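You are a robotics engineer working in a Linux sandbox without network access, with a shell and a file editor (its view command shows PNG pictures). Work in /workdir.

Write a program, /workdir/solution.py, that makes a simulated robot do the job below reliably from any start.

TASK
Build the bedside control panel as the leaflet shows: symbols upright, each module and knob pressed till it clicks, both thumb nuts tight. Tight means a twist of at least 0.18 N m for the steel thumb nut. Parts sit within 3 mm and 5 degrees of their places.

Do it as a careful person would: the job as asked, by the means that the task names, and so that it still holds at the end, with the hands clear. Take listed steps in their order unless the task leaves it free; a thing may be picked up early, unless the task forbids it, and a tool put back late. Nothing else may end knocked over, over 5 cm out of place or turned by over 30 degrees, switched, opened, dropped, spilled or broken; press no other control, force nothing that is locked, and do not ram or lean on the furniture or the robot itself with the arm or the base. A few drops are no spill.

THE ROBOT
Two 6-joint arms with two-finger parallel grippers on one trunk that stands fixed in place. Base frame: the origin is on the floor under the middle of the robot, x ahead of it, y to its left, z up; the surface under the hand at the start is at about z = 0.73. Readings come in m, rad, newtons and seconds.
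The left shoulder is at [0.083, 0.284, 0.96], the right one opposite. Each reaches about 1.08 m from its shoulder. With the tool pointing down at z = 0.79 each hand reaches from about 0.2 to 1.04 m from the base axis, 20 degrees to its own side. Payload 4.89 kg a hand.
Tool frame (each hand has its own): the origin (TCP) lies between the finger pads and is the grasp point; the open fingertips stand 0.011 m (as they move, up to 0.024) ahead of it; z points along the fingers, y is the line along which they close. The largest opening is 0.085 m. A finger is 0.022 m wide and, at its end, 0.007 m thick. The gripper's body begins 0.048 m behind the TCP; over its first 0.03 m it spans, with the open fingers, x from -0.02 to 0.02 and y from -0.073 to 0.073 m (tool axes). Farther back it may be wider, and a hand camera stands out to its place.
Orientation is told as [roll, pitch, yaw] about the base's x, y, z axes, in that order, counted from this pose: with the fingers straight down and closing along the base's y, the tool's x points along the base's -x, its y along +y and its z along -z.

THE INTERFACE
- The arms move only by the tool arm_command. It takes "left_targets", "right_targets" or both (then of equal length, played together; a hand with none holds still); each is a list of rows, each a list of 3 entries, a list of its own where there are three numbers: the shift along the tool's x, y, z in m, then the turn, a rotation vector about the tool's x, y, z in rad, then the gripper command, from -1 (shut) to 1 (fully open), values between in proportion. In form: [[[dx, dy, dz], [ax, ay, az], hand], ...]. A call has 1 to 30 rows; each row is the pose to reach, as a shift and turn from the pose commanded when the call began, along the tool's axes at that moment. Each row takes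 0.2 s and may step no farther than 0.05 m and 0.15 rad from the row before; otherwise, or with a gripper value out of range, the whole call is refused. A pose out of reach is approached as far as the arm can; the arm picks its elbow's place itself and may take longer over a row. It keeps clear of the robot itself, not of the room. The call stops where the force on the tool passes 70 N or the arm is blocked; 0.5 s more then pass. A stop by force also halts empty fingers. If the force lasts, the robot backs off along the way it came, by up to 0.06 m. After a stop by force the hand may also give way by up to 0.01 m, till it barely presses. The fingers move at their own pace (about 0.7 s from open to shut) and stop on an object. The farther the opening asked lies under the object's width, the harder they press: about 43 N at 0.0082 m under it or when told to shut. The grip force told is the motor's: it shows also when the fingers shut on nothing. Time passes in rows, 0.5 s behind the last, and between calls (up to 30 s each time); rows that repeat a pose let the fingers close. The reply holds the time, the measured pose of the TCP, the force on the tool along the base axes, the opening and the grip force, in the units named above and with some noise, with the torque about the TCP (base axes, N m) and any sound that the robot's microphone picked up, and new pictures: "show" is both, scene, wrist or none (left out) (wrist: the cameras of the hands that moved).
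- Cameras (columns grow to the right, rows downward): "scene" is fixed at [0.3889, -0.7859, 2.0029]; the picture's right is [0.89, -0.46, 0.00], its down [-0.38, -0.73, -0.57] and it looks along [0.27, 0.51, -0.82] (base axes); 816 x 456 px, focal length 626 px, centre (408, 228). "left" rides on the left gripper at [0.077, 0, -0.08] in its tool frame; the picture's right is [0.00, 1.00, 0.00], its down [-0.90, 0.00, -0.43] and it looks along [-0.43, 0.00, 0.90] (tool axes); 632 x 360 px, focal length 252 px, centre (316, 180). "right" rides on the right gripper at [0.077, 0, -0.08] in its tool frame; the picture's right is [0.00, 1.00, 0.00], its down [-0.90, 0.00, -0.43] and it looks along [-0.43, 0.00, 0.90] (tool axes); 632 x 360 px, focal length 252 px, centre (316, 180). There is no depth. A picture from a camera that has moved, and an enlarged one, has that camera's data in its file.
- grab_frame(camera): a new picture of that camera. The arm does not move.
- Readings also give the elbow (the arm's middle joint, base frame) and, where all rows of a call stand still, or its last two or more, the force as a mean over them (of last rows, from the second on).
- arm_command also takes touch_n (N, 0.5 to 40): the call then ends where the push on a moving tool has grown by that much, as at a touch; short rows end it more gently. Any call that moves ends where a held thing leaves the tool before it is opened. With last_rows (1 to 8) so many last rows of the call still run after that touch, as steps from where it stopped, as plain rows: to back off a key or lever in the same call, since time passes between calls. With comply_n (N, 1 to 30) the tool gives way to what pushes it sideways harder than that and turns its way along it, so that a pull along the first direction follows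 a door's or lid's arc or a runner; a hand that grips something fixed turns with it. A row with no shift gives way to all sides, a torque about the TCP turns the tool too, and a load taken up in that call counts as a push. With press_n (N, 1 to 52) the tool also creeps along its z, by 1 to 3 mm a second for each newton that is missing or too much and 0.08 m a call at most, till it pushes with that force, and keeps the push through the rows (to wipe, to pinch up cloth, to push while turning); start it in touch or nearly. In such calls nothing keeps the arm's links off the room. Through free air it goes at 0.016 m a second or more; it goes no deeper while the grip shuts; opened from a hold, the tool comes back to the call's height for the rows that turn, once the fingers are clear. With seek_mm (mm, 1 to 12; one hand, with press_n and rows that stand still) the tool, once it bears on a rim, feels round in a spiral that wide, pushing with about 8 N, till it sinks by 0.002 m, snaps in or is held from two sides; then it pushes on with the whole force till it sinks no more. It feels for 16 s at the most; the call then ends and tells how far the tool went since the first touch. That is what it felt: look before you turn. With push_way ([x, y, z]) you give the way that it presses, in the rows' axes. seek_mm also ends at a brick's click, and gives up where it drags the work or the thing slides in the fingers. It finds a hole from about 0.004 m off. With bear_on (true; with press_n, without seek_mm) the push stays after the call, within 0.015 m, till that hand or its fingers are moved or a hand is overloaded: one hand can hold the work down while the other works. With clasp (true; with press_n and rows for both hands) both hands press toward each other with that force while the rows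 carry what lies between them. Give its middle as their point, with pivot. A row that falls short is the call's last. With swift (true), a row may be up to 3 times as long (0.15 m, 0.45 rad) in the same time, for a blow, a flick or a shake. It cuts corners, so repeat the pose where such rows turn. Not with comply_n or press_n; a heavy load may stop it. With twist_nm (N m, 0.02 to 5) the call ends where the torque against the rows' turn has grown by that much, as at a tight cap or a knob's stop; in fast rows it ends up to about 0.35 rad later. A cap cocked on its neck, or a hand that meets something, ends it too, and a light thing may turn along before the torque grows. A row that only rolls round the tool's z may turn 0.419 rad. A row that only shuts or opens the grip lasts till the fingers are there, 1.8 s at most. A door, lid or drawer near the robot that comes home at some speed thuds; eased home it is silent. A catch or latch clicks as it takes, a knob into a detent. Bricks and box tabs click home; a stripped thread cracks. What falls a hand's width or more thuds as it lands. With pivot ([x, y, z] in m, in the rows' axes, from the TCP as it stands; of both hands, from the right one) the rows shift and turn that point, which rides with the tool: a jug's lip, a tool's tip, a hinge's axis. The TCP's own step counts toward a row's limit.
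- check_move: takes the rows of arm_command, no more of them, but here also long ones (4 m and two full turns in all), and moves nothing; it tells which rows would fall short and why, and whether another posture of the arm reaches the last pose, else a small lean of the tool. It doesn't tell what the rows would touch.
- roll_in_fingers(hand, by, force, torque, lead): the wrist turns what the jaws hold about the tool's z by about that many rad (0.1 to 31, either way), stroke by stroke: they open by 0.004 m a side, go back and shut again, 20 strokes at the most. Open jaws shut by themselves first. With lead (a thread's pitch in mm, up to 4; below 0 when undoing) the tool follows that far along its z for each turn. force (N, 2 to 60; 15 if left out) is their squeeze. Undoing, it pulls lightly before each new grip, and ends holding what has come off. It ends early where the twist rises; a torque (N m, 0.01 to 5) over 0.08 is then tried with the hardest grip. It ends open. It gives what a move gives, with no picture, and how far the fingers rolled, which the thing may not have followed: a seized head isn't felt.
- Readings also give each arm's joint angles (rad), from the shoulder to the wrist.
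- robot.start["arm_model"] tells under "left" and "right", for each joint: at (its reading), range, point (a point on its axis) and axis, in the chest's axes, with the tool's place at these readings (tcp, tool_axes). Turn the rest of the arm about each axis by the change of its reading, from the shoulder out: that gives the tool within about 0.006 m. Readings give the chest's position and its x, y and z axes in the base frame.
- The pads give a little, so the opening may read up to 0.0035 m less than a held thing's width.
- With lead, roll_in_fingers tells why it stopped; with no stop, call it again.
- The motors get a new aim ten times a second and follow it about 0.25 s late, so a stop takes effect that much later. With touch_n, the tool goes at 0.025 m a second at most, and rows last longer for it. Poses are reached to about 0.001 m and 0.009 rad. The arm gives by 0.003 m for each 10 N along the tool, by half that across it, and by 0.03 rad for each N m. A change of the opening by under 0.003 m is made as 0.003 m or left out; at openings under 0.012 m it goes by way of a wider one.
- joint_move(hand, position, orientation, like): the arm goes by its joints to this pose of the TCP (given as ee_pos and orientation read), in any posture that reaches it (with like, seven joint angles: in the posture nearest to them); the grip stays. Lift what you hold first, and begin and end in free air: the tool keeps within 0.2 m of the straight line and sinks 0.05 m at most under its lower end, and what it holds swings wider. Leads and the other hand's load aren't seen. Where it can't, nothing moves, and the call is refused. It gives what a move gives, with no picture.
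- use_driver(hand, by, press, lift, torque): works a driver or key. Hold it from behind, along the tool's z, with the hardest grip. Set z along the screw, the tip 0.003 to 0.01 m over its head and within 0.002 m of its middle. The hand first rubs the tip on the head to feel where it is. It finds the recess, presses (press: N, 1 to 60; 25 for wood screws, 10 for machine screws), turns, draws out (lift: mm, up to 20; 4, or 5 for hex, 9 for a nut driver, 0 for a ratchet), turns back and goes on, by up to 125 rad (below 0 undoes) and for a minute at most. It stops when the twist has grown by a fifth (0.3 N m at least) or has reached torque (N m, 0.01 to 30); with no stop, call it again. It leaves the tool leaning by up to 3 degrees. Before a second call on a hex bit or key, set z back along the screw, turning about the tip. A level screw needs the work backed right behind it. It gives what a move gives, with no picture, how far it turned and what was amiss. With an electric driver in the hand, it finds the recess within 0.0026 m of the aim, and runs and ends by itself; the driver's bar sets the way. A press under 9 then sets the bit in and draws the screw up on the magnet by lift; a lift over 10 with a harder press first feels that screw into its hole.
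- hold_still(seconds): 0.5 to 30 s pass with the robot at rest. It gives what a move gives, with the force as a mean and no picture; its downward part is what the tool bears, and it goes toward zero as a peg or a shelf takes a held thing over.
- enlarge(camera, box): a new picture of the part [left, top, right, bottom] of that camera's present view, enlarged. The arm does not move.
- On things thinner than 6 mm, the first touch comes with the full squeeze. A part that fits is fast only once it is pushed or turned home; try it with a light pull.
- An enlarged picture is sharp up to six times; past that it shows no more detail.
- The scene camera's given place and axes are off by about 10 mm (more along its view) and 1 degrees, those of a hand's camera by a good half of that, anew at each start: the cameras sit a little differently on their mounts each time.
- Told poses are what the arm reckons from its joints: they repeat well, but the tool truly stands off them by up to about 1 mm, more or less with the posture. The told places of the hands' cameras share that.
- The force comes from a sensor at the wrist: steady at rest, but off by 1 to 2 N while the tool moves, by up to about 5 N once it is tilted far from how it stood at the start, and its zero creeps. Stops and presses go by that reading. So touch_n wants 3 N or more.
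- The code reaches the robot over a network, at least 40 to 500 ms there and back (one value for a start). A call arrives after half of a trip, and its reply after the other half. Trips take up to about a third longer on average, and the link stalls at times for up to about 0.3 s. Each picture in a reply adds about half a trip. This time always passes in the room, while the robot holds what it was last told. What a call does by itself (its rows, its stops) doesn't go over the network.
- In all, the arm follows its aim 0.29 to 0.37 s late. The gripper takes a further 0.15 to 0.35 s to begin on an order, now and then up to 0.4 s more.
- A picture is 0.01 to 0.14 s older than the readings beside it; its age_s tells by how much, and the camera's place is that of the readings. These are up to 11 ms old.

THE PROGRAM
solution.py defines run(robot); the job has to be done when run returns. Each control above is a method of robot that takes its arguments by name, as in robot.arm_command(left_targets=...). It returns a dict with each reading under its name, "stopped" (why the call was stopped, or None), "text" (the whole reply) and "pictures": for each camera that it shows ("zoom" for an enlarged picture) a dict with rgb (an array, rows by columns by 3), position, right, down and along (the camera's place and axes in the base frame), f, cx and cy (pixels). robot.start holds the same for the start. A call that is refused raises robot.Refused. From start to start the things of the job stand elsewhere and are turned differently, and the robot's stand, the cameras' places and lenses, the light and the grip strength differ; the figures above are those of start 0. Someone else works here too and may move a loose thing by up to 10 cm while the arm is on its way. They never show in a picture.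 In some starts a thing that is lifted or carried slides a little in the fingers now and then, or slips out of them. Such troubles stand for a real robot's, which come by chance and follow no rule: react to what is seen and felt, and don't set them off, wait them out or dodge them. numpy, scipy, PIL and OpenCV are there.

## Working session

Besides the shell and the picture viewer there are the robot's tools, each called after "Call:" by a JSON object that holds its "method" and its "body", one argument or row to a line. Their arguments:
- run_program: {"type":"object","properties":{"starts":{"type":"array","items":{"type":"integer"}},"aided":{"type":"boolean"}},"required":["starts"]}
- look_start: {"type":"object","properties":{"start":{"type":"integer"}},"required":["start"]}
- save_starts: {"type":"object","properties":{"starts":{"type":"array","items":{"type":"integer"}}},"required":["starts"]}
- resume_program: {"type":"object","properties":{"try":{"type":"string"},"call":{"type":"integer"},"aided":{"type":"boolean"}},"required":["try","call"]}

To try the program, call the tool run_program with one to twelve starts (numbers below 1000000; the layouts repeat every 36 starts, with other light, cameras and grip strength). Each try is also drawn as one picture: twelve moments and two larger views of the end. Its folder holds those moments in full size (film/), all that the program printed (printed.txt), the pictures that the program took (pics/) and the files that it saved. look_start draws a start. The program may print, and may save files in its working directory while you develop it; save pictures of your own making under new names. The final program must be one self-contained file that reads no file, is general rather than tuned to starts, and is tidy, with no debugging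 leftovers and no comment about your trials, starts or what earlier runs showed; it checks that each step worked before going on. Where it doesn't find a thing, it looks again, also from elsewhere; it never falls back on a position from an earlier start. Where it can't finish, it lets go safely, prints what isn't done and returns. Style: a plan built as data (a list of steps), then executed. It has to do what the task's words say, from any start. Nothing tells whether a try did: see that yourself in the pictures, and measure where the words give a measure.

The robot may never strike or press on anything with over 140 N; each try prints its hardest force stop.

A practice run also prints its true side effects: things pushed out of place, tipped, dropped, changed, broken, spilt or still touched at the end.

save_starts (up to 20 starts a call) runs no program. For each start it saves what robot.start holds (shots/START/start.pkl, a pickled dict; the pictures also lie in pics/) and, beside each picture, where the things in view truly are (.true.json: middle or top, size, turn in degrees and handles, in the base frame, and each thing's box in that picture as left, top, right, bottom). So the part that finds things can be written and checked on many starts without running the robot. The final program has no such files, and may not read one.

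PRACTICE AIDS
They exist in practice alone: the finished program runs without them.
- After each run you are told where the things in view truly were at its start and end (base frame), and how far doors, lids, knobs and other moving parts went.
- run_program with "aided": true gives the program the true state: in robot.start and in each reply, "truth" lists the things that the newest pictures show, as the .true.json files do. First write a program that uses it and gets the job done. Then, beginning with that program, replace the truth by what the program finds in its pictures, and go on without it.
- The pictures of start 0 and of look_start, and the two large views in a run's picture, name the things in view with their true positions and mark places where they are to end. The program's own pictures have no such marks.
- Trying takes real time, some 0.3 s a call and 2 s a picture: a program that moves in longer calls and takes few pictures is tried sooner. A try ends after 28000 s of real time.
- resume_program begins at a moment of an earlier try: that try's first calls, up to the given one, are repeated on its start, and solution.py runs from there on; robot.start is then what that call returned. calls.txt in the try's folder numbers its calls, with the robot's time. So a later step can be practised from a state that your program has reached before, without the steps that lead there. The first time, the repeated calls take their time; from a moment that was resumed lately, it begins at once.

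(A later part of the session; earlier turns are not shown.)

```bash
cd /workdir; ls; wc -l src/main.py; sed -n 1,420p src/main.py
```

```text
__pycache__
dev
mk.sh
pics
runs
sheet.py
shots
solution.py
src
start0
tab.py
v
1739 src/main.py
"""Builds the bedside control panel as its leaflet shows.

The hand cameras survey the table and are calibrated on the panel base. Every thing is found by
fitting its known edges to the pictures, and is measured again just before it is gripped and once
more in the hand. Lengths are in metres unless a comment says mm; poses are 4 x 4 matrices.
"""
import functools
import itertools
import math
from collections import namedtuple

import cv2
import numpy as np
from scipy.optimize import linear_sum_assignment

MM = 1e-3
DEG = math.pi / 180
X, Y, Z = np.eye(3)
HANDS = ('left', 'right')
TABLE_HEIGHT = 0.73  # about; measured on the base
TIGHT = 0.18  # N m, for a thumb nut
TRAVEL_HEIGHT = 0.07  # above the table, for the lowest point of hand and load


# ---------------------------------------------------------------- poses

def turn(vector):
    return cv2.Rodrigues(np.asarray(vector, float))[0]


def turn_vector(R):
    return cv2.Rodrigues(np.ascontiguousarray(R[:3, :3]))[0].ravel()


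def pose(R=np.eye(3), at=(0, 0, 0)):
    T = np.eye(4)
    T[:3, :3], T[:3, 3] = R, at
    return T


def inverse(T):
    return pose(T[:3, :3].T, -T[:3, :3].T @ T[:3, 3])


def carry(T, points):
    return np.asarray(points) @ T[:3, :3].T + T[:3, 3]


def shifted(T, by):
    return pose(T[:3, :3], T[:3, 3] + by)


def nudged(T, step, axes=np.eye(3)):
    """T after a shift (step[:3]) and a turn about its own origin (step[3:]), both told in `axes`."""
    return pose(turn(axes @ step[3:]) @ T[:3, :3], T[:3, 3] + axes @ step[:3])


def levelled(T, z):
    return pose(turn(math.atan2(T[1, 0], T[0, 0]) * Z), [*T[:2, 3], z])


def gap(A, B):
    """Distance and angle between two poses."""
    return np.linalg.norm(A[:3, 3] - B[:3, 3]), np.linalg.norm(turn_vector(A[:3, :3].T @ B[:3, :3]))


def unit(v):
    return v / np.maximum(np.linalg.norm(v, axis=-1, keepdims=True), 1e-12)


def apart(points, poses, distance):
    """Which points lie at least this far from all the poses, seen from above."""
    return np.all([np.linalg.norm(points[..., :2] - T[:2, 3], axis=-1) > distance for T in poses], 0)


def extents(x, y, z):
    """Tolerances along and about three axes, given in mm and degrees."""
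    return np.array([x[0] * MM, y[0] * MM, z[0] * MM, x[1] * DEG, y[1] * DEG, z[1] * DEG])


# ---------------------------------------------------------------- shapes

# A prism along z, in mm. Forms: box, disc, pit (only its rim shows), hole (goes right through),
# outline (edges without bulk) and bulk (bulk without edges).
Prism = namedtuple('Prism', 'form x y width length bottom top radius', defaults=(0,))
CORNERS = np.array(list(itertools.product((-1, 1), repeat=3)))


class Shape:
    """A thing's edges as points, each with the normals of its two faces, and its bulk as boxes."""

    def __init__(self, prisms, pitch=4):
        self.prisms, self.pitch = prisms, pitch
        edges, boxes = [], []
        for p in prisms:
            owner = -1
            if p.form in ('box', 'disc', 'bulk'):
                owner = len(boxes)
                boxes.append([[p.x, p.y, (p.bottom + p.top) / 2], [p.width / 2, p.length / 2, (p.top - p.bottom) / 2]])
            if p.form != 'bulk':
                edges += [(*edge, owner) for edge in self._edges(p)]
        points, self.face_a, self.face_b, radius, self.smooth, self.owner = map(np.array, zip(*edges))
        self.radius = radius[:, None] * MM
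        self.core = points * MM - self.radius * (self.face_a + self.face_b)
        self.tangent = unit(np.cross(self.face_a, self.face_b))
        self.boxes = np.array(boxes).reshape(-1, 2, 3) * MM

    def _edges(self, p):
        middle, half = np.array([p.x, p.y, 0]), np.array([p.width, p.length, 0]) / 2
        sides = [X, Y, -X, -Y]
        if p.form == 'disc':
            angles = np.linspace(0, 2 * math.pi, max(8, round(math.pi * p.width / self.pitch)), endpoint=False)
            rim = [(middle + n * p.width / 2, n) for n in (turn(a * Z) @ X for a in angles)]
        else:
            rim = []
            for n, t in zip(sides, np.roll(sides, 1, 0)):
                count = max(2, round(2 * abs(t @ half) / self.pitch))
                rim += [(middle + (n + t * s) * half, n) for s in np.linspace(-1, 1, count + 2)[1:-1]]
        hollow = p.form in ('pit', 'hole')
        for point, n in rim:
            yield point + p.top * Z, -n if hollow else n, Z, p.radius, False
            if p.form != 'pit' and p.top > p.bottom:
                yield point + p.bottom * Z, -n if hollow else n, -Z, p.radius, False
        if not hollow:
            is_disc = p.form == 'disc'
            for a, b in zip(sides, np.roll(sides, 1, 0)):
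                for z in np.linspace(p.bottom, p.top, round((p.top - p.bottom) / self.pitch) + 2)[1:-1]:
                    yield middle + (a + b) * half + z * Z, a, b, p.width / 2 if is_disc else p.radius, is_disc

    def edges_from(self, eye):
        """Points, tangents and weights of the edges that show from `eye`; outlines count double."""
        a = (self.face_a * (eye - self.core)).sum(1, keepdims=True)
        b = (self.face_b * (eye - self.core)).sum(1, keepdims=True)
        outline = (a > 0) != (b > 0)
        crease = (a > 0) & (b > 0) & ~self.smooth[:, None]
        out = np.where(outline, abs(b) * self.face_a + abs(a) * self.face_b, self.face_a + self.face_b)
        points = self.core + self.radius * unit(out)
        keep = np.flatnonzero(outline | crease)
        behind = pierced(points[keep], eye, self.boxes) & (self.owner[keep, None] != np.arange(len(self.boxes)))
        keep = keep[~behind.any(1)]
        return points[keep], self.tangent[keep], np.where(outline[keep, 0], 1.0, 0.5)

    def corners(self):
        """The eight corners of each box."""
        return self.boxes[:, :1] + CORNERS * self.boxes[:, 1:]

    def joined(self, other, at):
        x, y, z = np.asarray(at) / MM
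        moved = [p._replace(x=p.x + x, y=p.y + y, bottom=p.bottom + z, top=p.top + z) for p in other.prisms]
        return Shape(self.prisms + moved, self.pitch)


def pierced(points, eye, boxes):
    """Which of the boxes (middle, half size) stand between each point and the eye."""
    ray = (eye - points)[:, None]
    ray = np.where(abs(ray) < 1e-9, 1e-9, ray)
    middle, half = (boxes[:, 0] - points[:, None]) / ray, boxes[:, 1] / abs(ray)
    return np.maximum((middle - half).max(2), 0) + 1e-3 < np.minimum((middle + half).min(2), 1)


def skin(boxes, spacing):
    """Points all over the boxes' faces."""
    points = []
    for middle, half in boxes:
        lattice = np.array(list(itertools.product(*(np.linspace(-1, 1, int(2 * h / spacing) + 2) for h in half))))
        points.append(middle + half * lattice[abs(lattice).max(1) == 1])
    return np.vstack(points)


# ---------------------------------------------------------------- the kit

def module_shape(body, cap, shaft=False):
    prisms = [Prism('box', 0, 0, body, 42, -14, 0, 0.5), Prism('box', 0, 0, cap, 44, 0, 14, 1)]
    return Shape(prisms + [Prism('disc', 0, 0, 5, 5, 14, 23)] * shaft)


FRAME_TOP = 26
STUDS = (-120, 120)
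WIDE_SEATS = [((i - 1.5) * 51, 34) for i in range(4)]
SWITCH_SEATS = [((i - 3.5) * 25.5, -34) for i in range(8)]

# Loose parts have their origin in their middle; base, plate and leaflet on their underside.
SWITCH = module_shape(20, 22)
WIDE = module_shape(44, 48)
DIAL = module_shape(44, 48, shaft=True)
KNOB = Shape([Prism('disc', 0, 0, 25.5, 25.5, -8, 8, 1)], 3)
NUT = Shape([Prism('disc', 0, 0, 25.5, 25.5, -3.6, 7, 0.5), Prism('disc', 0, 0, 13, 13, -7, -3.6)], 3)
BASE = Shape([Prism('box', 0, 0, 270, 150, 3, FRAME_TOP)]
             + [Prism('outline', 0, 0, 211, 123, FRAME_TOP, FRAME_TOP)]
             + [Prism('pit', x, y, 45.2, 43.2, 12, FRAME_TOP) for x, y in WIDE_SEATS]
             + [Prism('pit', x, y, 21.2, 43.2, 12, FRAME_TOP) for x, y in SWITCH_SEATS]
             + [Prism('disc', x, 0, 6, 6, FRAME_TOP, 45) for x in STUDS], 8)
PLATE = Shape([Prism('outline', 0, 0, 270, 150, 0, 8), Prism('box', 0, 0, 124, 13, 8, 26, 1)]
              + [Prism('hole', 0, y, 205.4, 47.5, 0, 8) for y in (-34, 34)]
              + [Prism('bulk', 0, y, 269, w, 0.3, 7.7) for y, w in ((-66.4, 16.2), (0, 19.5), (66.4, 16.2))]
              + [Prism('bulk', x, 0, 31.3, 149, 0.3, 7.7) for x in (-118.85, 118.85)], 8)
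TABLE = Shape([Prism('outline', 0, 0, 800, 1150, 0, 0)], 15)
LEAFLET = Shape([Prism('outline', 0, 0, 200, 420, 0, 0)]
                + [Prism('bulk', 7 * k, 0, 210 - 14 * k, 430, 27 * k + 1, 27 * k + 28) for k in range(10)], 10)
SHEET = Shape([Prism('outline', 0, 0, 297, 420, 0, 0)], 8)
SHEET_ON_LEAFLET = pose(turn(-61 * DEG * Y), (-0.028, 0, 0.130))


class Sort:
    """What like parts share (mm): half size, the fingertips' height on the part when it is fitted,
    and how far above its seat it can first meet a rim."""

    def __init__(self, shape, half, tips, rim):
        self.shape, self.half, self.tips, self.rim = shape, np.array(half) * MM, tips * MM, rim * MM
        self.round, self.module = half[0] == half[1], half[2] == 14
        self.skin = skin(shape.boxes, 12 * MM)

    def rested(self, T, floor):
        return pose(T[:3, :3], [*T[:2, 3], floor + abs(T[2, :3]) @ self.half])


SWITCHES, WIDES, DIALS = Sort(SWITCH, (11, 22, 14), 3, 14), Sort(WIDE, (24, 22, 14), 3, 14), Sort(DIAL, (24, 22, 14), 3, 14)
KNOBS, NUTS = Sort(KNOB, (12.75, 12.75, 8), -4, 8), Sort(NUT, (12.75, 12.75, 7), -4.8, 11)
PLATES = Sort(PLATE, (135, 6.5, 0), 15.5, 19)


class Kind:
    """A part by name: its colour as a share of the table's, and what is printed on its face.

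    A stroke is (points in mm, width, ink), the symbol's top toward +y. Width 0 fills the polygon, and
    a word as width is written into the box between the points. Ink is 1 for light, -1 for dark.
    """
    DOTS_PER_MM = 8

    def __init__(self, name, sort, colour, strokes=(), turns=(0,)):
        self.name, self.sort, self.colour, self.turns = name, sort, np.log(colour), turns
        self.ink = None
        if strokes:
            self.ink = np.zeros((48 * self.DOTS_PER_MM,) * 2, np.float32)
            for points, width, ink in strokes:
                self._draw(np.rint(self._dots(np.array(points, float))).astype(np.int32), width, ink)
            self.ink = cv2.GaussianBlur(self.ink, (0, 0), 0.7 * self.DOTS_PER_MM)

    def _dots(self, mm):
        return (mm * [1, -1] + 24) * self.DOTS_PER_MM

    def _draw(self, dots, width, ink):
        if isinstance(width, str):
            word = cv2.putText(np.zeros((60, 240), np.uint8), width, (8, 48), cv2.FONT_HERSHEY_SIMPLEX, 1.5, 1, 6)
            x, y, w, h = cv2.boundingRect(word)
            (left, top), (right, bottom) = dots.min(0), dots.max(0)
            self.ink[top:bottom, left:right] = ink * cv2.resize(word[y:y + h, x:x + w].astype(float), (right - left, bottom - top))
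        elif width:
            cv2.polylines(self.ink, [np.vstack([dots[:1], dots])], False, ink, round(width * self.DOTS_PER_MM))
        else:
            cv2.fillPoly(self.ink, [dots], ink)

    def ink_at(self, points):
        columns, rows = self._dots(points[:, :2] / MM).astype(int).T
        return self.ink[rows, columns]


def dial_dots(sizes, ink):
    return [([17.6 * (turn((210 - 30 * i) * DEG * Z) @ X)[:2]], size, ink) for i, size in enumerate(sizes)]


def rectangle(x, y, width, height, ink):
    return [(x + a * width / 2, y + b * height / 2) for a, b in ((-1, -1), (1, -1), (1, 1), (-1, 1))], 0, ink


BLACK = np.log([0.35, 0.35, 0.36])
READING = Kind('reading lamp switch', SWITCHES, (1.43, 1.40, 1.40), [
    ([(-2.8, 14.5), (2.8, 14.5), (5.7, 7.7), (-5.7, 7.7)], 0, -1), ([(0, 8), (0, 3)], 1.6, -1),
    rectangle(0, 2, 7.2, 1.5, -1), ([(-7.5, -12), (7.5, -8)], 'READ', -1)])
CEILING = Kind('ceiling light switch', SWITCHES, (0.87, 0.89, 0.93), [
    rectangle(0, 13.2, 13, 1.6, 1), ([(-4.2, 12), (4.2, 12), (2.8, 8), (-2.8, 8)], 0, 1),
    *[([(3 * k, 6.2), (5 * k, 2)], 1.3, 1) for k in (-1, 0, 1)], ([(-7.5, -12), (7.5, -8)], 'ROOM', 1)])
MASTER = Kind('master switch', SWITCHES, (0.40, 0.40, 0.43), [
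    ([(0, 7.3)], 12.4, 1), ([(0, 7.3)], 9.6, 0), ([(0, 10), (0, 14)], 5, 0), ([(0, 7.5), (0, 14.5)], 1.5, 1),
    ([(-7.5, -13), (7.5, -7.5)], 'ALL', 1)])
NIGHT = Kind('night light switch', SWITCHES, (0.42, 0.55, 0.84), [
    ([(0, 8)], 13, 1), ([(3.5, 10.5)], 11, 0), ([(-7.5, -12), (7.5, -8)], 'NIGHT', 1)])
PRIVACY = Kind('privacy switch', SWITCHES, (0.99, 0.38, 0.38), [
    ([(0, 8)], 13.3, 1), ([(0, 8)], 10.3, 0), rectangle(0, 8, 8, 2.4, 1), ([(-7.5, -12), (7.5, -8)], 'QUIET', 1)])
MAID = Kind('maid call switch', SWITCHES, (0.41, 0.71, 0.52), [
    ([(-5.5, 6.5), (-1.3, 2.7), (6.3, 13)], 2, 1), ([(-7.5, -13), (7.5, -7.5)], 'TIDY', 1)])
THERMOSTAT = Kind('thermostat module', DIALS, (1.31, 1.22, 1.07), [
    *dial_dots([2.9] * 9, -1), ([(-8, -19), (8, -15)], 'TEMP', -1)])
FAN = Kind('fan speed module', DIALS, (0.89, 0.90, 0.95), [
    *dial_dots(np.linspace(1.5, 4.2, 9), 1), ([(-6.5, -19.5), (6.5, -15)], 'FAN', 1)])
SOCKET = Kind('socket module', WIDES, (1.38, 1.35, 1.35), [
    *[([(x, 0)], 5.3, -1) for x in (-9.5, 9.5)], *[rectangle(0, y, 4, 4, -0.4) for y in (-17, 17)]], turns=(0, 180))
CHARGER = Kind('charger module', WIDES, (0.35, 0.36, 0.38), [
    *[rectangle(0, y, *size) for y in (10.5, -1.5) for size in ((14.5, 6.5, 0.6), (12.5, 4.5, 0), (11, 2, 1))],
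    ([(-6.5, -16.5), (6.5, -10)], '5 V', 1)])
GOLD_KNOB = Kind('thermostat knob', KNOBS, (1.15, 0.96, 0.51), turns=range(0, 360, 30))
BLACK_KNOB = Kind('fan speed knob', KNOBS, (0.34, 0.34, 0.35), turns=range(0, 360, 30))
THUMB_NUT = Kind('steel thumb nut', NUTS, (1.06, 1.06, 1.09), [([(0, 0)], 6.5, -1)], turns=range(0, 360, 30))
FACE_PLATE = Kind('face plate', PLATES, (1.3, 1.1, 0.5), turns=(0, 180))
SMALL_KINDS = (READING, CEILING, MASTER, NIGHT, PRIVACY, MAID, THERMOSTAT, FAN, SOCKET, CHARGER,
               GOLD_KNOB, BLACK_KNOB, THUMB_NUT)


# ---------------------------------------------------------------- the robot's body

DOWN = np.diag([-1.0, 1.0, -1.0])
UPPER_ARM, FOREARM, WRIST_OFFSET, WRIST_LINK, TOOL_LENGTH = 0.425, 0.392, 0.1333, 0.1, 0.242
MAX_OPENING = 0.085
CAMERA_AT, CAMERA_LOOKS, CAMERA_TILT = np.array([0.077, 0, -0.08]), np.array([-0.4305, 0, 0.9025]), 25.5


def fingertip(opening):
    """How far the fingertips stand ahead of the TCP."""
    return math.sqrt(0.05715 ** 2 - (opening / 2 - 0.0049) ** 2) - 0.0325


def finger_boxes(opening):
    """The fingers in the tool frame, as (middle, half size)."""
    tip = fingertip(opening) / MM
    return np.array([[[0, side * (opening / 2 / MM + thick / 2), tip - (near + far) / 2], [wide, thick / 2, (far - near) / 2]]
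                     for side in (-1, 1)
                     for wide, thick, near, far in ((11, 7.5, 0, 38), (11, 14, 7, 45), (14, 24, 33, 50), (20, 34, 42, 72))]) * MM


@functools.lru_cache(maxsize=None)
def hand_points(opening_mm):
    body = np.array([[[0, 0, -74], [22, 46, 26]], [[0, 0, -150], [39, 39, 50]],
                     [[-43, 0, -100], [15, 20, 22]], [[65, 0, -98], [36, 16, 20]]]) * MM
    fingers = finger_boxes(opening_mm * MM)
    return np.vstack([skin(fingers[[0, 1, 4, 5]], 6 * MM), skin(fingers[[2, 3, 6, 7]], 9 * MM), skin(body, 12 * MM)])


def lean_and_yaw(R):
    """A tool orientation as a lean (a level rotation vector) after a yaw."""
    axis = np.cross(-Z, R[:, 2])
    lean = unit(axis) * math.atan2(np.linalg.norm(axis), -R[2, 2])
    level = turn(-lean) @ R @ DOWN
    return lean, math.atan2(level[1, 0], level[0, 0])


def glide(start, goal, long_way):
    """Close-set tool poses from start to goal; seen from above, the wrist goes straight."""
    (lean0, yaw0), (lean1, yaw1) = lean_and_yaw(start[:3, :3]), lean_and_yaw(goal[:3, :3])
    spin = math.remainder(yaw1 - yaw0, 2 * math.pi)
    spin -= math.copysign(2 * math.pi, spin) * long_way
    count = int(max(gap(start, goal)[0] / 0.012, (abs(spin) + np.linalg.norm(lean1 - lean0)) / 0.033)) + 2
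    poses = []
    for f in np.linspace(0, 1, count)[1:]:
        R = turn(lean0 + f * (lean1 - lean0)) @ turn((yaw0 + f * spin) * Z) @ DOWN
        between = start + f * (goal - start)
        poses.append(pose(R, between[:3, 3] + TOOL_LENGTH * (R[:, 2] - between[:3, 2]) * [1, 1, 0]))
    return poses


# ---------------------------------------------------------------- pictures

class View:
    """A picture from a hand camera. `mount` is that camera's shared correction to its told pose;
    `screens` are the posed boxes that ride in front of it."""

    def __init__(self, picture, mount, screens):
        self.pixels = cv2.GaussianBlur(picture['rgb'].astype(np.float32), (0, 0), 0.7)
        axes = np.column_stack([picture['right'], picture['down'], picture['along']])
        self.told = pose(turn(turn_vector(axes)), picture['position'])
        self.focal, self.centre = picture['f'], np.array([picture['cx'], picture['cy']]) - 0.5
        self.size = np.array(self.pixels.shape[1::-1])
        self.mount = mount
        self.screens = screens

    def camera(self, mount=None):
        return nudged(self.told, self.mount if mount is None else mount, self.told[:3, :3])

    def project(self, points, mount=None):
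        local = carry(inverse(self.camera(mount)), points)
        return self.centre + self.focal * local[..., :2] / np.maximum(local[..., 2:], 1e-3)

    def sees(self, points, screens=()):
        """Which points are in the picture and behind neither the fingers nor other boxes."""
        at, eye = self.project(points), self.camera()[:3, 3]
        seen = ((at > 3) & (at < self.size - 4)).all(1)
        for T, boxes in [*self.screens, *screens]:
            seen[seen] = ~pierced(carry(inverse(T), points[seen]), carry(inverse(T), eye), boxes).any(1)
        return seen

    def sample(self, at):
        at = at.astype(np.float32)
        return cv2.remap(self.pixels, at[..., 0], at[..., 1], cv2.INTER_LINEAR, borderMode=cv2.BORDER_REPLICATE)


class Edges:
    """A shape's edge points in one view, and the picture's contrast across each of them."""
    FAINT = 4.0

    def __init__(self, view, shape, T, screens=()):
        points, tangents, weights = shape.edges_from(carry(inverse(T), view.camera()[:3, 3]))
        seen = view.sees(carry(T, points), screens)
        self.view, self.T, self.points, self.weights = view, T, points[seen], weights[seen]
        self.at = view.project(carry(T, self.points))
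        self.normals = unit(view.project(carry(T, self.points + 1e-4 * tangents[seen])) - self.at) @ [[0, 1], [-1, 0]]

    def offsets(self, T, mount=None):
        """How far the edges move across themselves, in pixels, with the shape at T."""
        return ((self.view.project(carry(T, self.points), mount) - self.at) * self.normals).sum(1)

    def rates(self, axes):
        return np.column_stack([self.offsets(nudged(self.T, step, axes)) for step in np.eye(6) * 1e-5]) / 1e-5

    def contrast(self, reach):
        """Contrast at half-pixel steps from -reach to reach (a whole number of pixels)."""
        steps = np.arange(-2 * reach - 1, 2 * reach + 2) / 2
        line = self.view.sample(self.at[:, None] + steps[:, None] * self.normals[:, None])
        line = np.sqrt(line + 8) * 24  # the dark is less grainy, so small steps count for more there
        return np.sqrt(((line[:, 2:] - line[:, :-2]) ** 2).mean(2))

    def nearest(self, reach):
        """Offset of the clearest edge near each point, and how clear it is, from 0 to 1."""
        contrast = self.contrast(reach)
        before, here, after = contrast[:, :-2], contrast[:, 1:-1], contrast[:, 2:]
        steps = np.arange(1 - 2 * reach, 2 * reach) / 2
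        peaks = np.where((here > before) & (here >= after), here, 0)
        best = (np.sqrt(peaks) * np.exp(-(steps / reach) ** 2)).argmax(1)
        before, here, after, peak = (a[np.arange(len(best)), best] for a in (before, here, after, peaks))
        fine = (before - after) / np.minimum(before - 2 * here + after, -1e-6) / 4
        return steps[best] + np.clip(fine, -0.25, 0.25), peak ** 2 / (peak ** 2 + self.FAINT ** 2)
```

```bash
cd /workdir; sed -n 420,860p src/main.py
```

```text
def edges_in(views, shape, T, screens):
    return [e for e in (Edges(view, shape, T, screens) for view in views) if len(e.points) >= 8]


def search(shape, T, views, span, axes=np.eye(3), screens=()):
    """Tries ever finer grids of poses within `span` (three or four of its six entries) for the best edge match."""
    free = np.flatnonzero(span)
    grid = np.array(list(itertools.product(np.linspace(-1, 1, 9), repeat=len(free))))
    for scale in (1, 0.35, 0.12):
        steps, score = grid * span[free] * scale, -0.03 * (grid ** 2).sum(1)
        found = edges_in(views, shape, T, screens)
        for e in found:
            rates = e.rates(axes)[:, free]
            moves = rates @ steps.T
            reach = int(abs(moves).max()) + 2
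            contrast = e.contrast(reach)
            match = contrast / (contrast + 2 * Edges.FAINT)
            cell = max(1, int(np.median(abs(rates) @ span[free]) * scale / 3))
            match = cv2.blur(cv2.dilate(match, np.ones((1, cell | 1))), (cell | 1, 1))
            hits = np.take_along_axis(match, np.rint(2 * (moves + reach)).astype(int), 1)
            score += e.weights @ hits / sum(f.weights.sum() for f in found)
        step = np.zeros(6)
        step[free] = steps[score.argmax()]
        T = nudged(T, step, axes)
    return T


def robust_step(rates, offsets, weights, moved, spread):
    """The step that best removes the offsets, outliers aside, while keeping moved + step near zero."""
    step = np.zeros(len(moved))
    for _ in range(3):
        trust = 2 * weights / (1 + ((offsets - rates @ step) / spread) ** 2)
        step = np.linalg.solve(rates.T * trust @ rates + np.eye(len(moved)), rates.T @ (trust * offsets) - moved)
    return step


def settle(shape, T, views, give, axes=np.eye(3), screens=()):
    """Fits the pose to the nearest edges, held to T by `give`. Returns it and its support, from 0 to 1."""
    start, moved, support = T, np.zeros(6), 0.0
    for reach in (3, 2, 2):
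        found = edges_in(views, shape, T, screens)
        if not found:
            return start, 0.0
        offsets, clear = np.hstack([e.nearest(reach) for e in found])
        weights = np.concatenate([e.weights for e in found])
        support = np.average(clear * (abs(offsets) < 1.2), weights=weights)
        moved += robust_step(np.vstack([e.rates(axes) for e in found]) * give, offsets, weights * clear, moved, reach / 3)
        T = nudged(start, moved * give, axes)
    return T, support


def align(shape, T, views, span, slack=0.0, axes=np.eye(3), screens=()):
    return settle(shape, search(shape, T, views, span, axes, screens), views, span + slack, axes, screens)


def pin_down(shape, T, view):
    """Fits a big shape in a single view, whose camera may sit well off its told place."""
    ray = unit(T[:3, 3] - view.told[:3, 3])
    fits = [align(shape, shifted(T, ray * depth * MM), [view], extents((20, 0), (20, 0), (0, 4)), extents((0, 1), (0, 1), (5, 0)))
            for depth in range(-40, 41, 4)]
    return max(fits, key=lambda fit: fit[1])


def calibrate(shape, T, close, far):
    """Fits the views' shared camera mount together with the shape's pose; returns that pose and its support."""
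    pinned = [(view, own) for view in close for own, support in [pin_down(shape, T, view)] if support > 0.7]
    if len(pinned) < 3:
        return T, 0.0
    mount = close[0].mount
    give = np.r_[extents((50, 0.02), (50, 0.02), (5, 10)), extents((3, 0.4), (3, 0.4), (8, 0.4))]
    found = [Edges(view, shape, own) for view, own in pinned]
    for spread, reach, views in ((20, 2, []), (6, 2, []), (2, 2, []), (1, 2, []), (0.7, 2, close), (1.5, 4, close + far),
                                 (1, 3, close + far), (0.7, 2, close + far), (0.5, 2, close + far)):
        found = edges_in(views, shape, T, ()) or found
        offsets, clear = np.hstack([e.nearest(reach) for e in found])

        def model(x):
            return np.concatenate([e.offsets(nudged(T, x[:6]), mount + x[6:]) for e in found])

        now = model(np.zeros(12))
        rates = np.column_stack([model(x) - now for x in np.diag(give) / 1000]) * 1000
        step = give * robust_step(rates, offsets - now, clear, np.r_[np.zeros(6), mount] / give, spread)
        T, mount[:] = nudged(T, step[:6]), mount + step[6:]
    return settle(shape, T, close, give[:6])


# ---------------------------------------------------------------- finding things

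SEEN = 0.55  # the support from which a part counts as seen


class Grid:
    """Square cells over a part of the table; rows run along x, columns along y."""

    def __init__(self, low, high, cell):
        self.low, self.cell = np.array(low[:2], float), cell
        self.shape = tuple(np.ceil((np.array(high[:2]) - self.low) / cell).astype(int))

    def index(self, points):
        return np.rint((points[..., :2] - self.low) / self.cell).astype(int)

    def place(self, index):
        return self.low + self.cell * np.asarray(index)

    def outline(self, points):
        """The points' convex outline, as OpenCV draws it."""
        return cv2.convexHull(self.index(points)[:, ::-1].astype(np.int32))

    def points(self, z, every=1):
        flat = self.place(np.stack(np.mgrid[:self.shape[0]:every, :self.shape[1]:every], -1))
        return np.dstack([flat, np.full(flat.shape[:2], z)])


def edge_field(views, grid, z):
    """The views' edges laid onto the level plane z, where those at that height agree, as doubled directions."""
    field, total = np.zeros((*grid.shape, 2), np.float32), np.zeros(grid.shape, np.float32)
    coarse = grid.points(z, 4)
    for view in views:
        camera = view.camera()
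        weight = (camera[2, 3] - z) ** 2 / ((coarse - camera[:3, 3]) ** 2).sum(2) ** 2
        usable = weight > 0.05 * weight.max()
        usable[usable] = view.sees(coarse[usable])
        weight = cv2.erode((weight * usable).astype(np.float32), None)
        if not weight.any():
            continue
        left, top, width, height = cv2.boundingRect((weight > 0).astype(np.uint8))
        window = np.s_[4 * top:4 * (top + height), 4 * left:4 * (left + width)]
        size = total[window].shape[::-1]
        weight = cv2.resize(weight[top:top + height, left:left + width], size)
        lens = np.array([[view.focal, 0, view.centre[0]], [0, view.focal, view.centre[1]], [0, 0, 1]])
        plane = np.column_stack([Y * grid.cell, X * grid.cell, coarse[top, left] - camera[:3, 3]])
        flat = cv2.warpPerspective(view.pixels, lens @ camera[:3, :3].T @ plane, size,
                                   flags=cv2.INTER_LINEAR | cv2.WARP_INVERSE_MAP, borderMode=cv2.BORDER_REPLICATE)
        flat = cv2.GaussianBlur(flat, (0, 0), 0.6)
        dx, dy = cv2.Sobel(flat, -1, 0, 1, scale=1 / 8), cv2.Sobel(flat, -1, 1, 0, scale=1 / 8)
        xx, yy, xy = (np.einsum('ijk,ijk->ij', a, b) / 3 for a, b in ((dx, dx), (dy, dy), (dx, dy)))
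        field[window] += np.dstack([xx - yy, 2 * xy]) * (weight / (xx + yy + Edges.FAINT ** 2))[..., None]
        total[window] += weight
    return cv2.GaussianBlur(field / np.maximum(total, 0.1)[..., None], (0, 0), 0.7)


class Scan:
    """How well the top edges of a shape that rests at `rest` match the views, cell by cell, at the best yaw."""

    def __init__(self, shape, rest, yaws, views, grid):
        self.shape, self.rest, self.grid = shape, rest, grid
        R = rest[:3, :3]
        points, tangents, _ = shape.edges_from(R.T @ [0.01, 0.02, 50])
        points, tangents = points @ R.T, tangents @ R.T
        alike = (abs(points[:, 2, None] - points[:, 2]) < 2 * MM) & (abs(tangents[:, 2]) < 0.5)
        top = alike[(alike.sum(1) * (1 + points[:, 2])).argmax()]
        points, tangents = points[top], tangents[top]
        field = cv2.split(edge_field(views, grid, rest[2, 3] + points[:, 2].mean()))
        half = int(np.linalg.norm(points[:, :2], axis=1).max() / grid.cell) + 2
        self.score, self.yaw = np.zeros(grid.shape, np.float32), np.zeros(grid.shape, np.float32)
        along_x = abs(tangents[:, 0]) > abs(tangents[:, 1])

        def match(points, tangents, yaw):
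            cells = tuple(np.rint(points @ turn(yaw * Z).T / grid.cell).astype(int).T[:2] + half)
            doubled = 2 * (np.arctan2(tangents[:, 1], tangents[:, 0]) + yaw)
            total = 0
            for channel, weights in zip(field, (-np.cos(doubled), -np.sin(doubled))):
                kernel = np.zeros((2 * half + 1,) * 2, np.float32)
                np.add.at(kernel, cells, weights / len(points))
                total = total + cv2.filter2D(channel, -1, kernel, borderType=cv2.BORDER_CONSTANT)
            return np.maximum(total, 0)

        for yaw in np.radians(yaws):
            score = np.sqrt(match(points[along_x], tangents[along_x], yaw) * match(points[~along_x], tangents[~along_x], yaw))
            self.yaw[score > self.score] = yaw
            self.score = np.maximum(self.score, score)

    def best(self, allowed=True):
        """The best score among the allowed cells, and the pose that has it."""
        score = self.score * allowed
        peak = np.unravel_index(score.argmax(), score.shape)
        return score[peak], pose(turn(self.yaw[peak] * Z) @ self.rest[:3, :3], [*self.grid.place(peak), self.rest[2, 3]])


def nearest_views(views, T, count=4):
    """The views that show this place best: from near, and with little of its surroundings cut off."""
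    seeing = [v for v in views if v.sees(T[None, :3, 3])[0]]
    around = T[:3, 3] + CORNERS * [0.03, 0.03, 0.012]
    return sorted(seeing, key=lambda v: np.linalg.norm(v.told[:3, 3] - T[:3, 3]) / v.focal * (3 - 2 * v.sees(around).mean()))[:count]


def table_colour(view, T, floor):
    ring = np.array([[*(T[:2, 3] + r * (turn(a * DEG * Z) @ X)[:2]), floor] for a in range(0, 360, 10) for r in (0.04, 0.05, 0.07)])
    ring = ring[view.sees(ring)]
    if len(ring) < 8:
        return None
    colours = view.sample(view.project(ring)[None])[0] + 1
    level = colours.sum(1)
    return colours[abs(level / np.sort(level)[len(level) * 2 // 3] - 1) < 0.12].mean(0)


def top_colours(sort, T, views, tables):
    """For each uppermost face: whether it is a module's black body, and its colour against the table's."""
    up = np.rint(T[2, :3])
    boxes = sort.shape.boxes[:1 + sort.module]
    levels = boxes[:, 0] @ up + boxes[:, 1] @ abs(up)
    spread = np.array(list(itertools.product(np.linspace(-0.7, 0.7, 6), repeat=3))) * (1 - abs(up)) + up
    found = []
    for i in np.flatnonzero(levels > levels.max() - 2 * MM):
        points = carry(T, boxes[i, 0] + np.unique(spread, axis=0) * boxes[i, 1])
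        seen = [(v, table, points[v.sees(points)]) for v, table in zip(views, tables) if table is not None]
        colours = [np.median(v.sample(v.project(p)[None])[0] + 1, 0) / table for v, table, p in seen if len(p) > 5]
        if colours:
            found.append((i < len(boxes) - 1, np.median(np.log(colours), 0)))
    return found


def colour_misfit(seen, expected):
    off = seen - expected
    return math.hypot(off.mean() / 0.12, np.linalg.norm(off - off.mean()) / 0.06)


def print_match(kind, T, views):
    """How well the part's face shows this kind's print, from -1 to 1; None if no view shows the face."""
    half = kind.sort.half
    reach = half[0] * 0.68 if kind.sort.round else half[0] - 2 * MM
    x, y = np.mgrid[-reach:reach:0.6 * MM, -20 * MM:20 * MM:0.6 * MM].reshape(2, -1)
    wanted = abs(y) < reach if kind.sort.round else np.hypot(x, y) > (12 * MM if kind.sort is DIALS else -1)
    face = np.column_stack([x, y, np.full(len(x), half[2])])[wanted]
    points = carry(T, face)
    sharpness = [v.focal * (T[:3, 2] @ ray) / (ray @ ray) for v in views for ray in [v.told[:3, 3] - points[0]]]
    for i in np.argsort(sharpness)[::-1]:
        seen = views[i].sees(points)
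        if sharpness[i] > 400 and seen.mean() > 0.7 and T[:3, 2] @ unit(views[i].told[:3, 3] - points[0]) > 0.35:
            shade = views[i].sample(views[i].project(points[seen])[None])[0].mean(1)
            return float(unit(shade - shade.mean()) @ unit(kind.ink_at(face[seen]) - kind.ink_at(face[seen]).mean()))
    return None


class Part:
    """A loose part: where it lies, and how badly each kind that it could be fits its looks."""
    FLIPS = [np.diag([*signs, 1.0]) for signs in ((1, 1, 1), (-1, -1, 1), (1, -1, -1), (-1, 1, -1))]

    def __init__(self, kind, T):
        self.kind, self.T, self.misfit = kind, T, {kind: 0.0}
        self.support = 1.0

    @property
    def sort(self):
        return self.kind.sort

    @property
    def shape(self):
        return self.kind.sort.shape

    def read(self, views, floor):
        """Decides from colours, print and outline what the part is and which way round it lies."""
        kinds = [k for k in SMALL_KINDS if k.sort.half[0] == self.sort.half[0]]
        tables = [table_colour(v, self.T, floor) for v in views]
        give = extents((2, 0.1), (2, 0.1), (0.3, 0.1 if self.sort.round and abs(self.T[2, 2]) > 0.5 else 4))
        readings = []
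        for sort, flip in itertools.product(dict.fromkeys(k.sort for k in kinds), self.FLIPS):
            T = sort.rested(self.T @ flip, floor)
            if sort.round and flip[0, 0] < 0:
                continue
            T, support = settle(sort.shape, T, views, give)
            colours = top_colours(sort, T, views, tables)
            for kind in (k for k in kinds if k.sort is sort):
                match = print_match(kind, T, views) if kind.ink is not None else None
                misfit = sum(colour_misfit(c, BLACK if is_body else kind.colour) for is_body, c in colours)
                misfit += 15 * (1 - support) + (0 if match is None else 10 * (0.3 - match))
                misfit += 0.3 * (flip is not self.FLIPS[0]) + 1.5 * (T[2, 2] < -0.5)
                readings.append((misfit, kind, T, support))
        self.misfit = {kind: min(r[0] for r in readings if r[1] is kind) for kind in kinds}
        _, self.kind, self.T, self.support = min(readings, key=lambda r: r[0])


# The ways in which parts come to rest: a kind that stands for its like, its tilt, and the yaws to try.
LYING, ON_END = turn(-90 * DEG * Y), turn(90 * DEG * X)
RESTS = [(MASTER, LYING, 180), (MASTER, np.eye(3), 180), (MASTER, ON_END, 180), (SOCKET, np.eye(3), 180),
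         (SOCKET, LYING, 180), (SOCKET, ON_END, 180), (BLACK_KNOB, np.eye(3), 1)]


def on_rim(T, views, floor):
    """First guesses at a round part that stands on its rim near T; it has no level edges for a scan to find."""
    fits = [(kind, *align(kind.sort.shape, kind.sort.rested(pose(turn(yaw * DEG * Z) @ LYING, T[:3, 3]), floor), views[:2],
                          extents((9, 0), (9, 0), (0, 15))))
            for kind, yaws in ((BLACK_KNOB, 180), (THUMB_NUT, 360)) for yaw in range(0, yaws, 30)]
    return [(kind, T, 8) for kind, T, _ in sorted(fits, key=lambda fit: -fit[2])[:3]]


def best_reading(guesses, views, floor):
    """The part that fits best, starting from guesses (kind, pose, degrees of yaw to try); None if none fits."""
    parts = []
    for kind, T, spin in guesses:
        T, support = align(kind.sort.shape, T, views, extents((3, 0), (3, 0), (0, spin)))
        if support > 0.45:
            parts.append(Part(kind, T))
            parts[-1].read(views, floor)
    return min((p for p in parts if p.support > SEEN and p.misfit[p.kind] < 14), key=lambda p: p.misfit[p.kind], default=None)


def find_parts(views, grid, allowed, floor, thorough):
    """The small parts that the views show on the allowed cells."""
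    scans = [Scan(kind.sort.shape, kind.sort.rested(pose(R), floor), range(0, yaws, 10), views, grid) for kind, R, yaws in RESTS]
    allowed, parts = allowed.astype(np.uint8), []
    for _ in range(80):
        score, T = max((scan.best(allowed) for scan in scans), key=lambda found: found[0])
        if score < (0.2 if thorough else 0.28):
            break
        centre = tuple(int(i) for i in grid.index(T[:3, 3])[::-1])
        around = cv2.circle(np.zeros_like(allowed), centre, int(16 * MM / grid.cell), 1, -1) & allowed
        near = nearest_views(views, T)
        guesses = [(kind, at, 8 * (yaws > 1)) for scan, (kind, _, yaws) in zip(scans, RESTS)
                   for rival, at in [scan.best(around)] if rival > 0.55 * score]
        part = best_reading(guesses, near, floor)
        if thorough and (not part or part.misfit[part.kind] > 4):
            part = best_reading(guesses + on_rim(T, near, floor), near, floor)
        if part:
            parts.append(part)
            cv2.fillConvexPoly(allowed, grid.outline(carry(part.T, CORNERS * (part.sort.half + 14 * MM))), 0)
        cv2.circle(allowed, centre, int(8 * MM / grid.cell), 0, -1)
    return parts


# ---------------------------------------------------------------- the arms

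class Trouble(Exception):
    """Something went otherwise than planned; things `near` that point may have moved."""

    def __init__(self, what, near=None):
        super().__init__(what)
        self.near = None if near is None else np.array(near[:3, 3])


class Stuck(Exception):
    """The work cannot go on."""


Posture = namedtuple('Posture', 'stretch roll bulk')


class Arm:
    """One arm: its readings, its reach, and its moves and pictures."""
    MAX_STRETCH, MAX_ROLL = 0.808, 2.95
    BALL = np.vstack([np.eye(3), -np.eye(3), unit(CORNERS)])

    def __init__(self, robot, side):
        self.robot, self.side = robot, side
        self.sign = 1 if side == 'right' else -1
        self.root = np.add(robot.start['chest position'], robot.start['arm_model'][side]['point'][0])
        self.rest = pose(DOWN, (0.45, -0.42 * self.sign, 1.0))
        self.mount, self.floor, self.opening = np.zeros(6), TABLE_HEIGHT, MAX_OPENING
        self.load, self.load_pose, self.load_width = None, None, None
        self._note(robot.start)

    def _note(self, reply):
        roll, pitch, yaw = reply[self.side + '_orientation']
        self.T = pose(turn(yaw * Z) @ turn(pitch * Y) @ turn(roll * X) @ DOWN, reply[self.side + '_ee_pos'])
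        self.width, self.twist = reply[self.side + '_width'], reply[self.side + '_torque'][2]
        self.stopped = reply.get('stopped')
        self.clicked = any(sound in str(reply.get('heard')) for sound in ('snap', 'click'))

    def posture(self, T):
        """The arm with its tool at T, or None where that is out of reach."""
        along = T[:3, 2]
        wrist = T[:3, 3] - TOOL_LENGTH * along - self.root
        radius = math.hypot(wrist[0], wrist[1])
        if radius < 0.2:
            return None
        pan = math.atan2(wrist[1], wrist[0]) - self.sign * math.asin(WRIST_OFFSET / radius)
        ahead, aside = np.array([math.cos(pan), math.sin(pan), 0]), np.array([-math.sin(pan), math.cos(pan), 0])
        link = unit(np.cross(along, aside))
        knee = wrist - WRIST_LINK * link
        stretch = math.hypot(knee @ ahead, knee[2])
        roll = self.sign * math.atan2(np.cross(T[:3, 0], link) @ along, -link @ T[:3, 0])
        if not 0.24 < stretch < self.MAX_STRETCH or abs(roll) > self.MAX_ROLL or abs(pan) > 1.05 or abs(along @ aside) > 0.9:
            return None
        forearm_end = knee - self.sign * WRIST_OFFSET * aside
        joints = np.array([wrist, (wrist + knee) / 2, knee, (knee + forearm_end) / 2, forearm_end]) + self.root
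        return Posture(stretch, roll, (joints[:, None] + 0.06 * self.BALL).reshape(-1, 3))

    def points(self, opening=None):
        """The hand and its load, in the tool frame."""
        hand = hand_points(round((self.load_width if self.load else opening or self.opening) / MM))
        return np.vstack([hand, carry(self.load_pose, self.load.sort.skin)]) if self.load else hand

    def aloft(self, T, points=None):
        """T, raised until hand and load clear all the low things on the table."""
        lowest = ((self.points() if points is None else points) @ T[2, :3]).min() + T[2, 3]
        return shifted(T, Z * max(0, self.floor + TRAVEL_HEIGHT - lowest))

    def command(self, rows, **options):
        grip = float(np.clip(2 * self.opening / MAX_OPENING - 1, -1, 1))
        rows = [[[float(v) for v in shift], [float(v) for v in spin], grip] for shift, spin in rows]
        try:
            self._note(self.robot.arm_command(**{self.side + '_targets': rows}, **options))
        except self.robot.Refused as refusal:
            raise Trouble(f'a move was refused ({refusal})')
        if self.load and self.width < self.load_width - 4 * MM:
            name, self.load = self.load.kind.name, None
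            raise Trouble(f'the {name} slipped out of the fingers', self.T)

    def row(self, T):
        relative = inverse(self.T) @ T
        return relative[:3, 3], turn_vector(relative)

    def follow(self, poses, repeats=3):
        """Moves through close-set poses in free air, as fast as the rows allow."""
        poses = list(poses)
        goal = poses[-1]
        while poses:
            rows, last = [], (np.zeros(3), np.zeros(3))
            while poses and len(rows) < 28 and np.linalg.norm(last[1]) < 2.8:
                row = self.row(poses.pop(0))
                while poses:
                    farther = self.row(poses[0])
                    if np.linalg.norm(farther[0] - last[0]) > 0.048 or np.linalg.norm(farther[1] - last[1]) > 0.145:
                        break
                    row, _ = farther, poses.pop(0)
                rows.append(last := row)
            self.command(rows + [last] * (not poses))
            if self.stopped:
                raise Trouble(f'the {self.side} arm was stopped ({self.stopped})', self.T)
        distance, angle = gap(self.T, goal)
        if repeats and 6 * MM < distance < 0.04:  # a push leaves the arm's aim behind its pose
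            self.follow(glide(self.T, goal, False), repeats - 1)
        elif distance > 0.015 or angle > 0.08:
            raise Trouble(f'the {self.side} arm fell short')

    def go(self, T):
        self.follow(glide(self.T, T, False))

    def lift(self):
        """Straight up to the travelling height."""
        above = self.aloft(self.T)
        if above[2, 3] > self.T[2, 3] + 3 * MM:
            self.go(above)

    def lower(self, T, touch):
        """Sideways to above T, then down to it unless it touches before; returns how far above T it ends."""
        drop = max(self.T[2, 3] - T[2, 3], MM)
        slow = min(drop, 10 * MM)
        heights = [*np.linspace(drop, slow, min(18, int((drop - slow) / 0.005) + 1)), *np.linspace(slow, 0, 8)[1:], 0]
```

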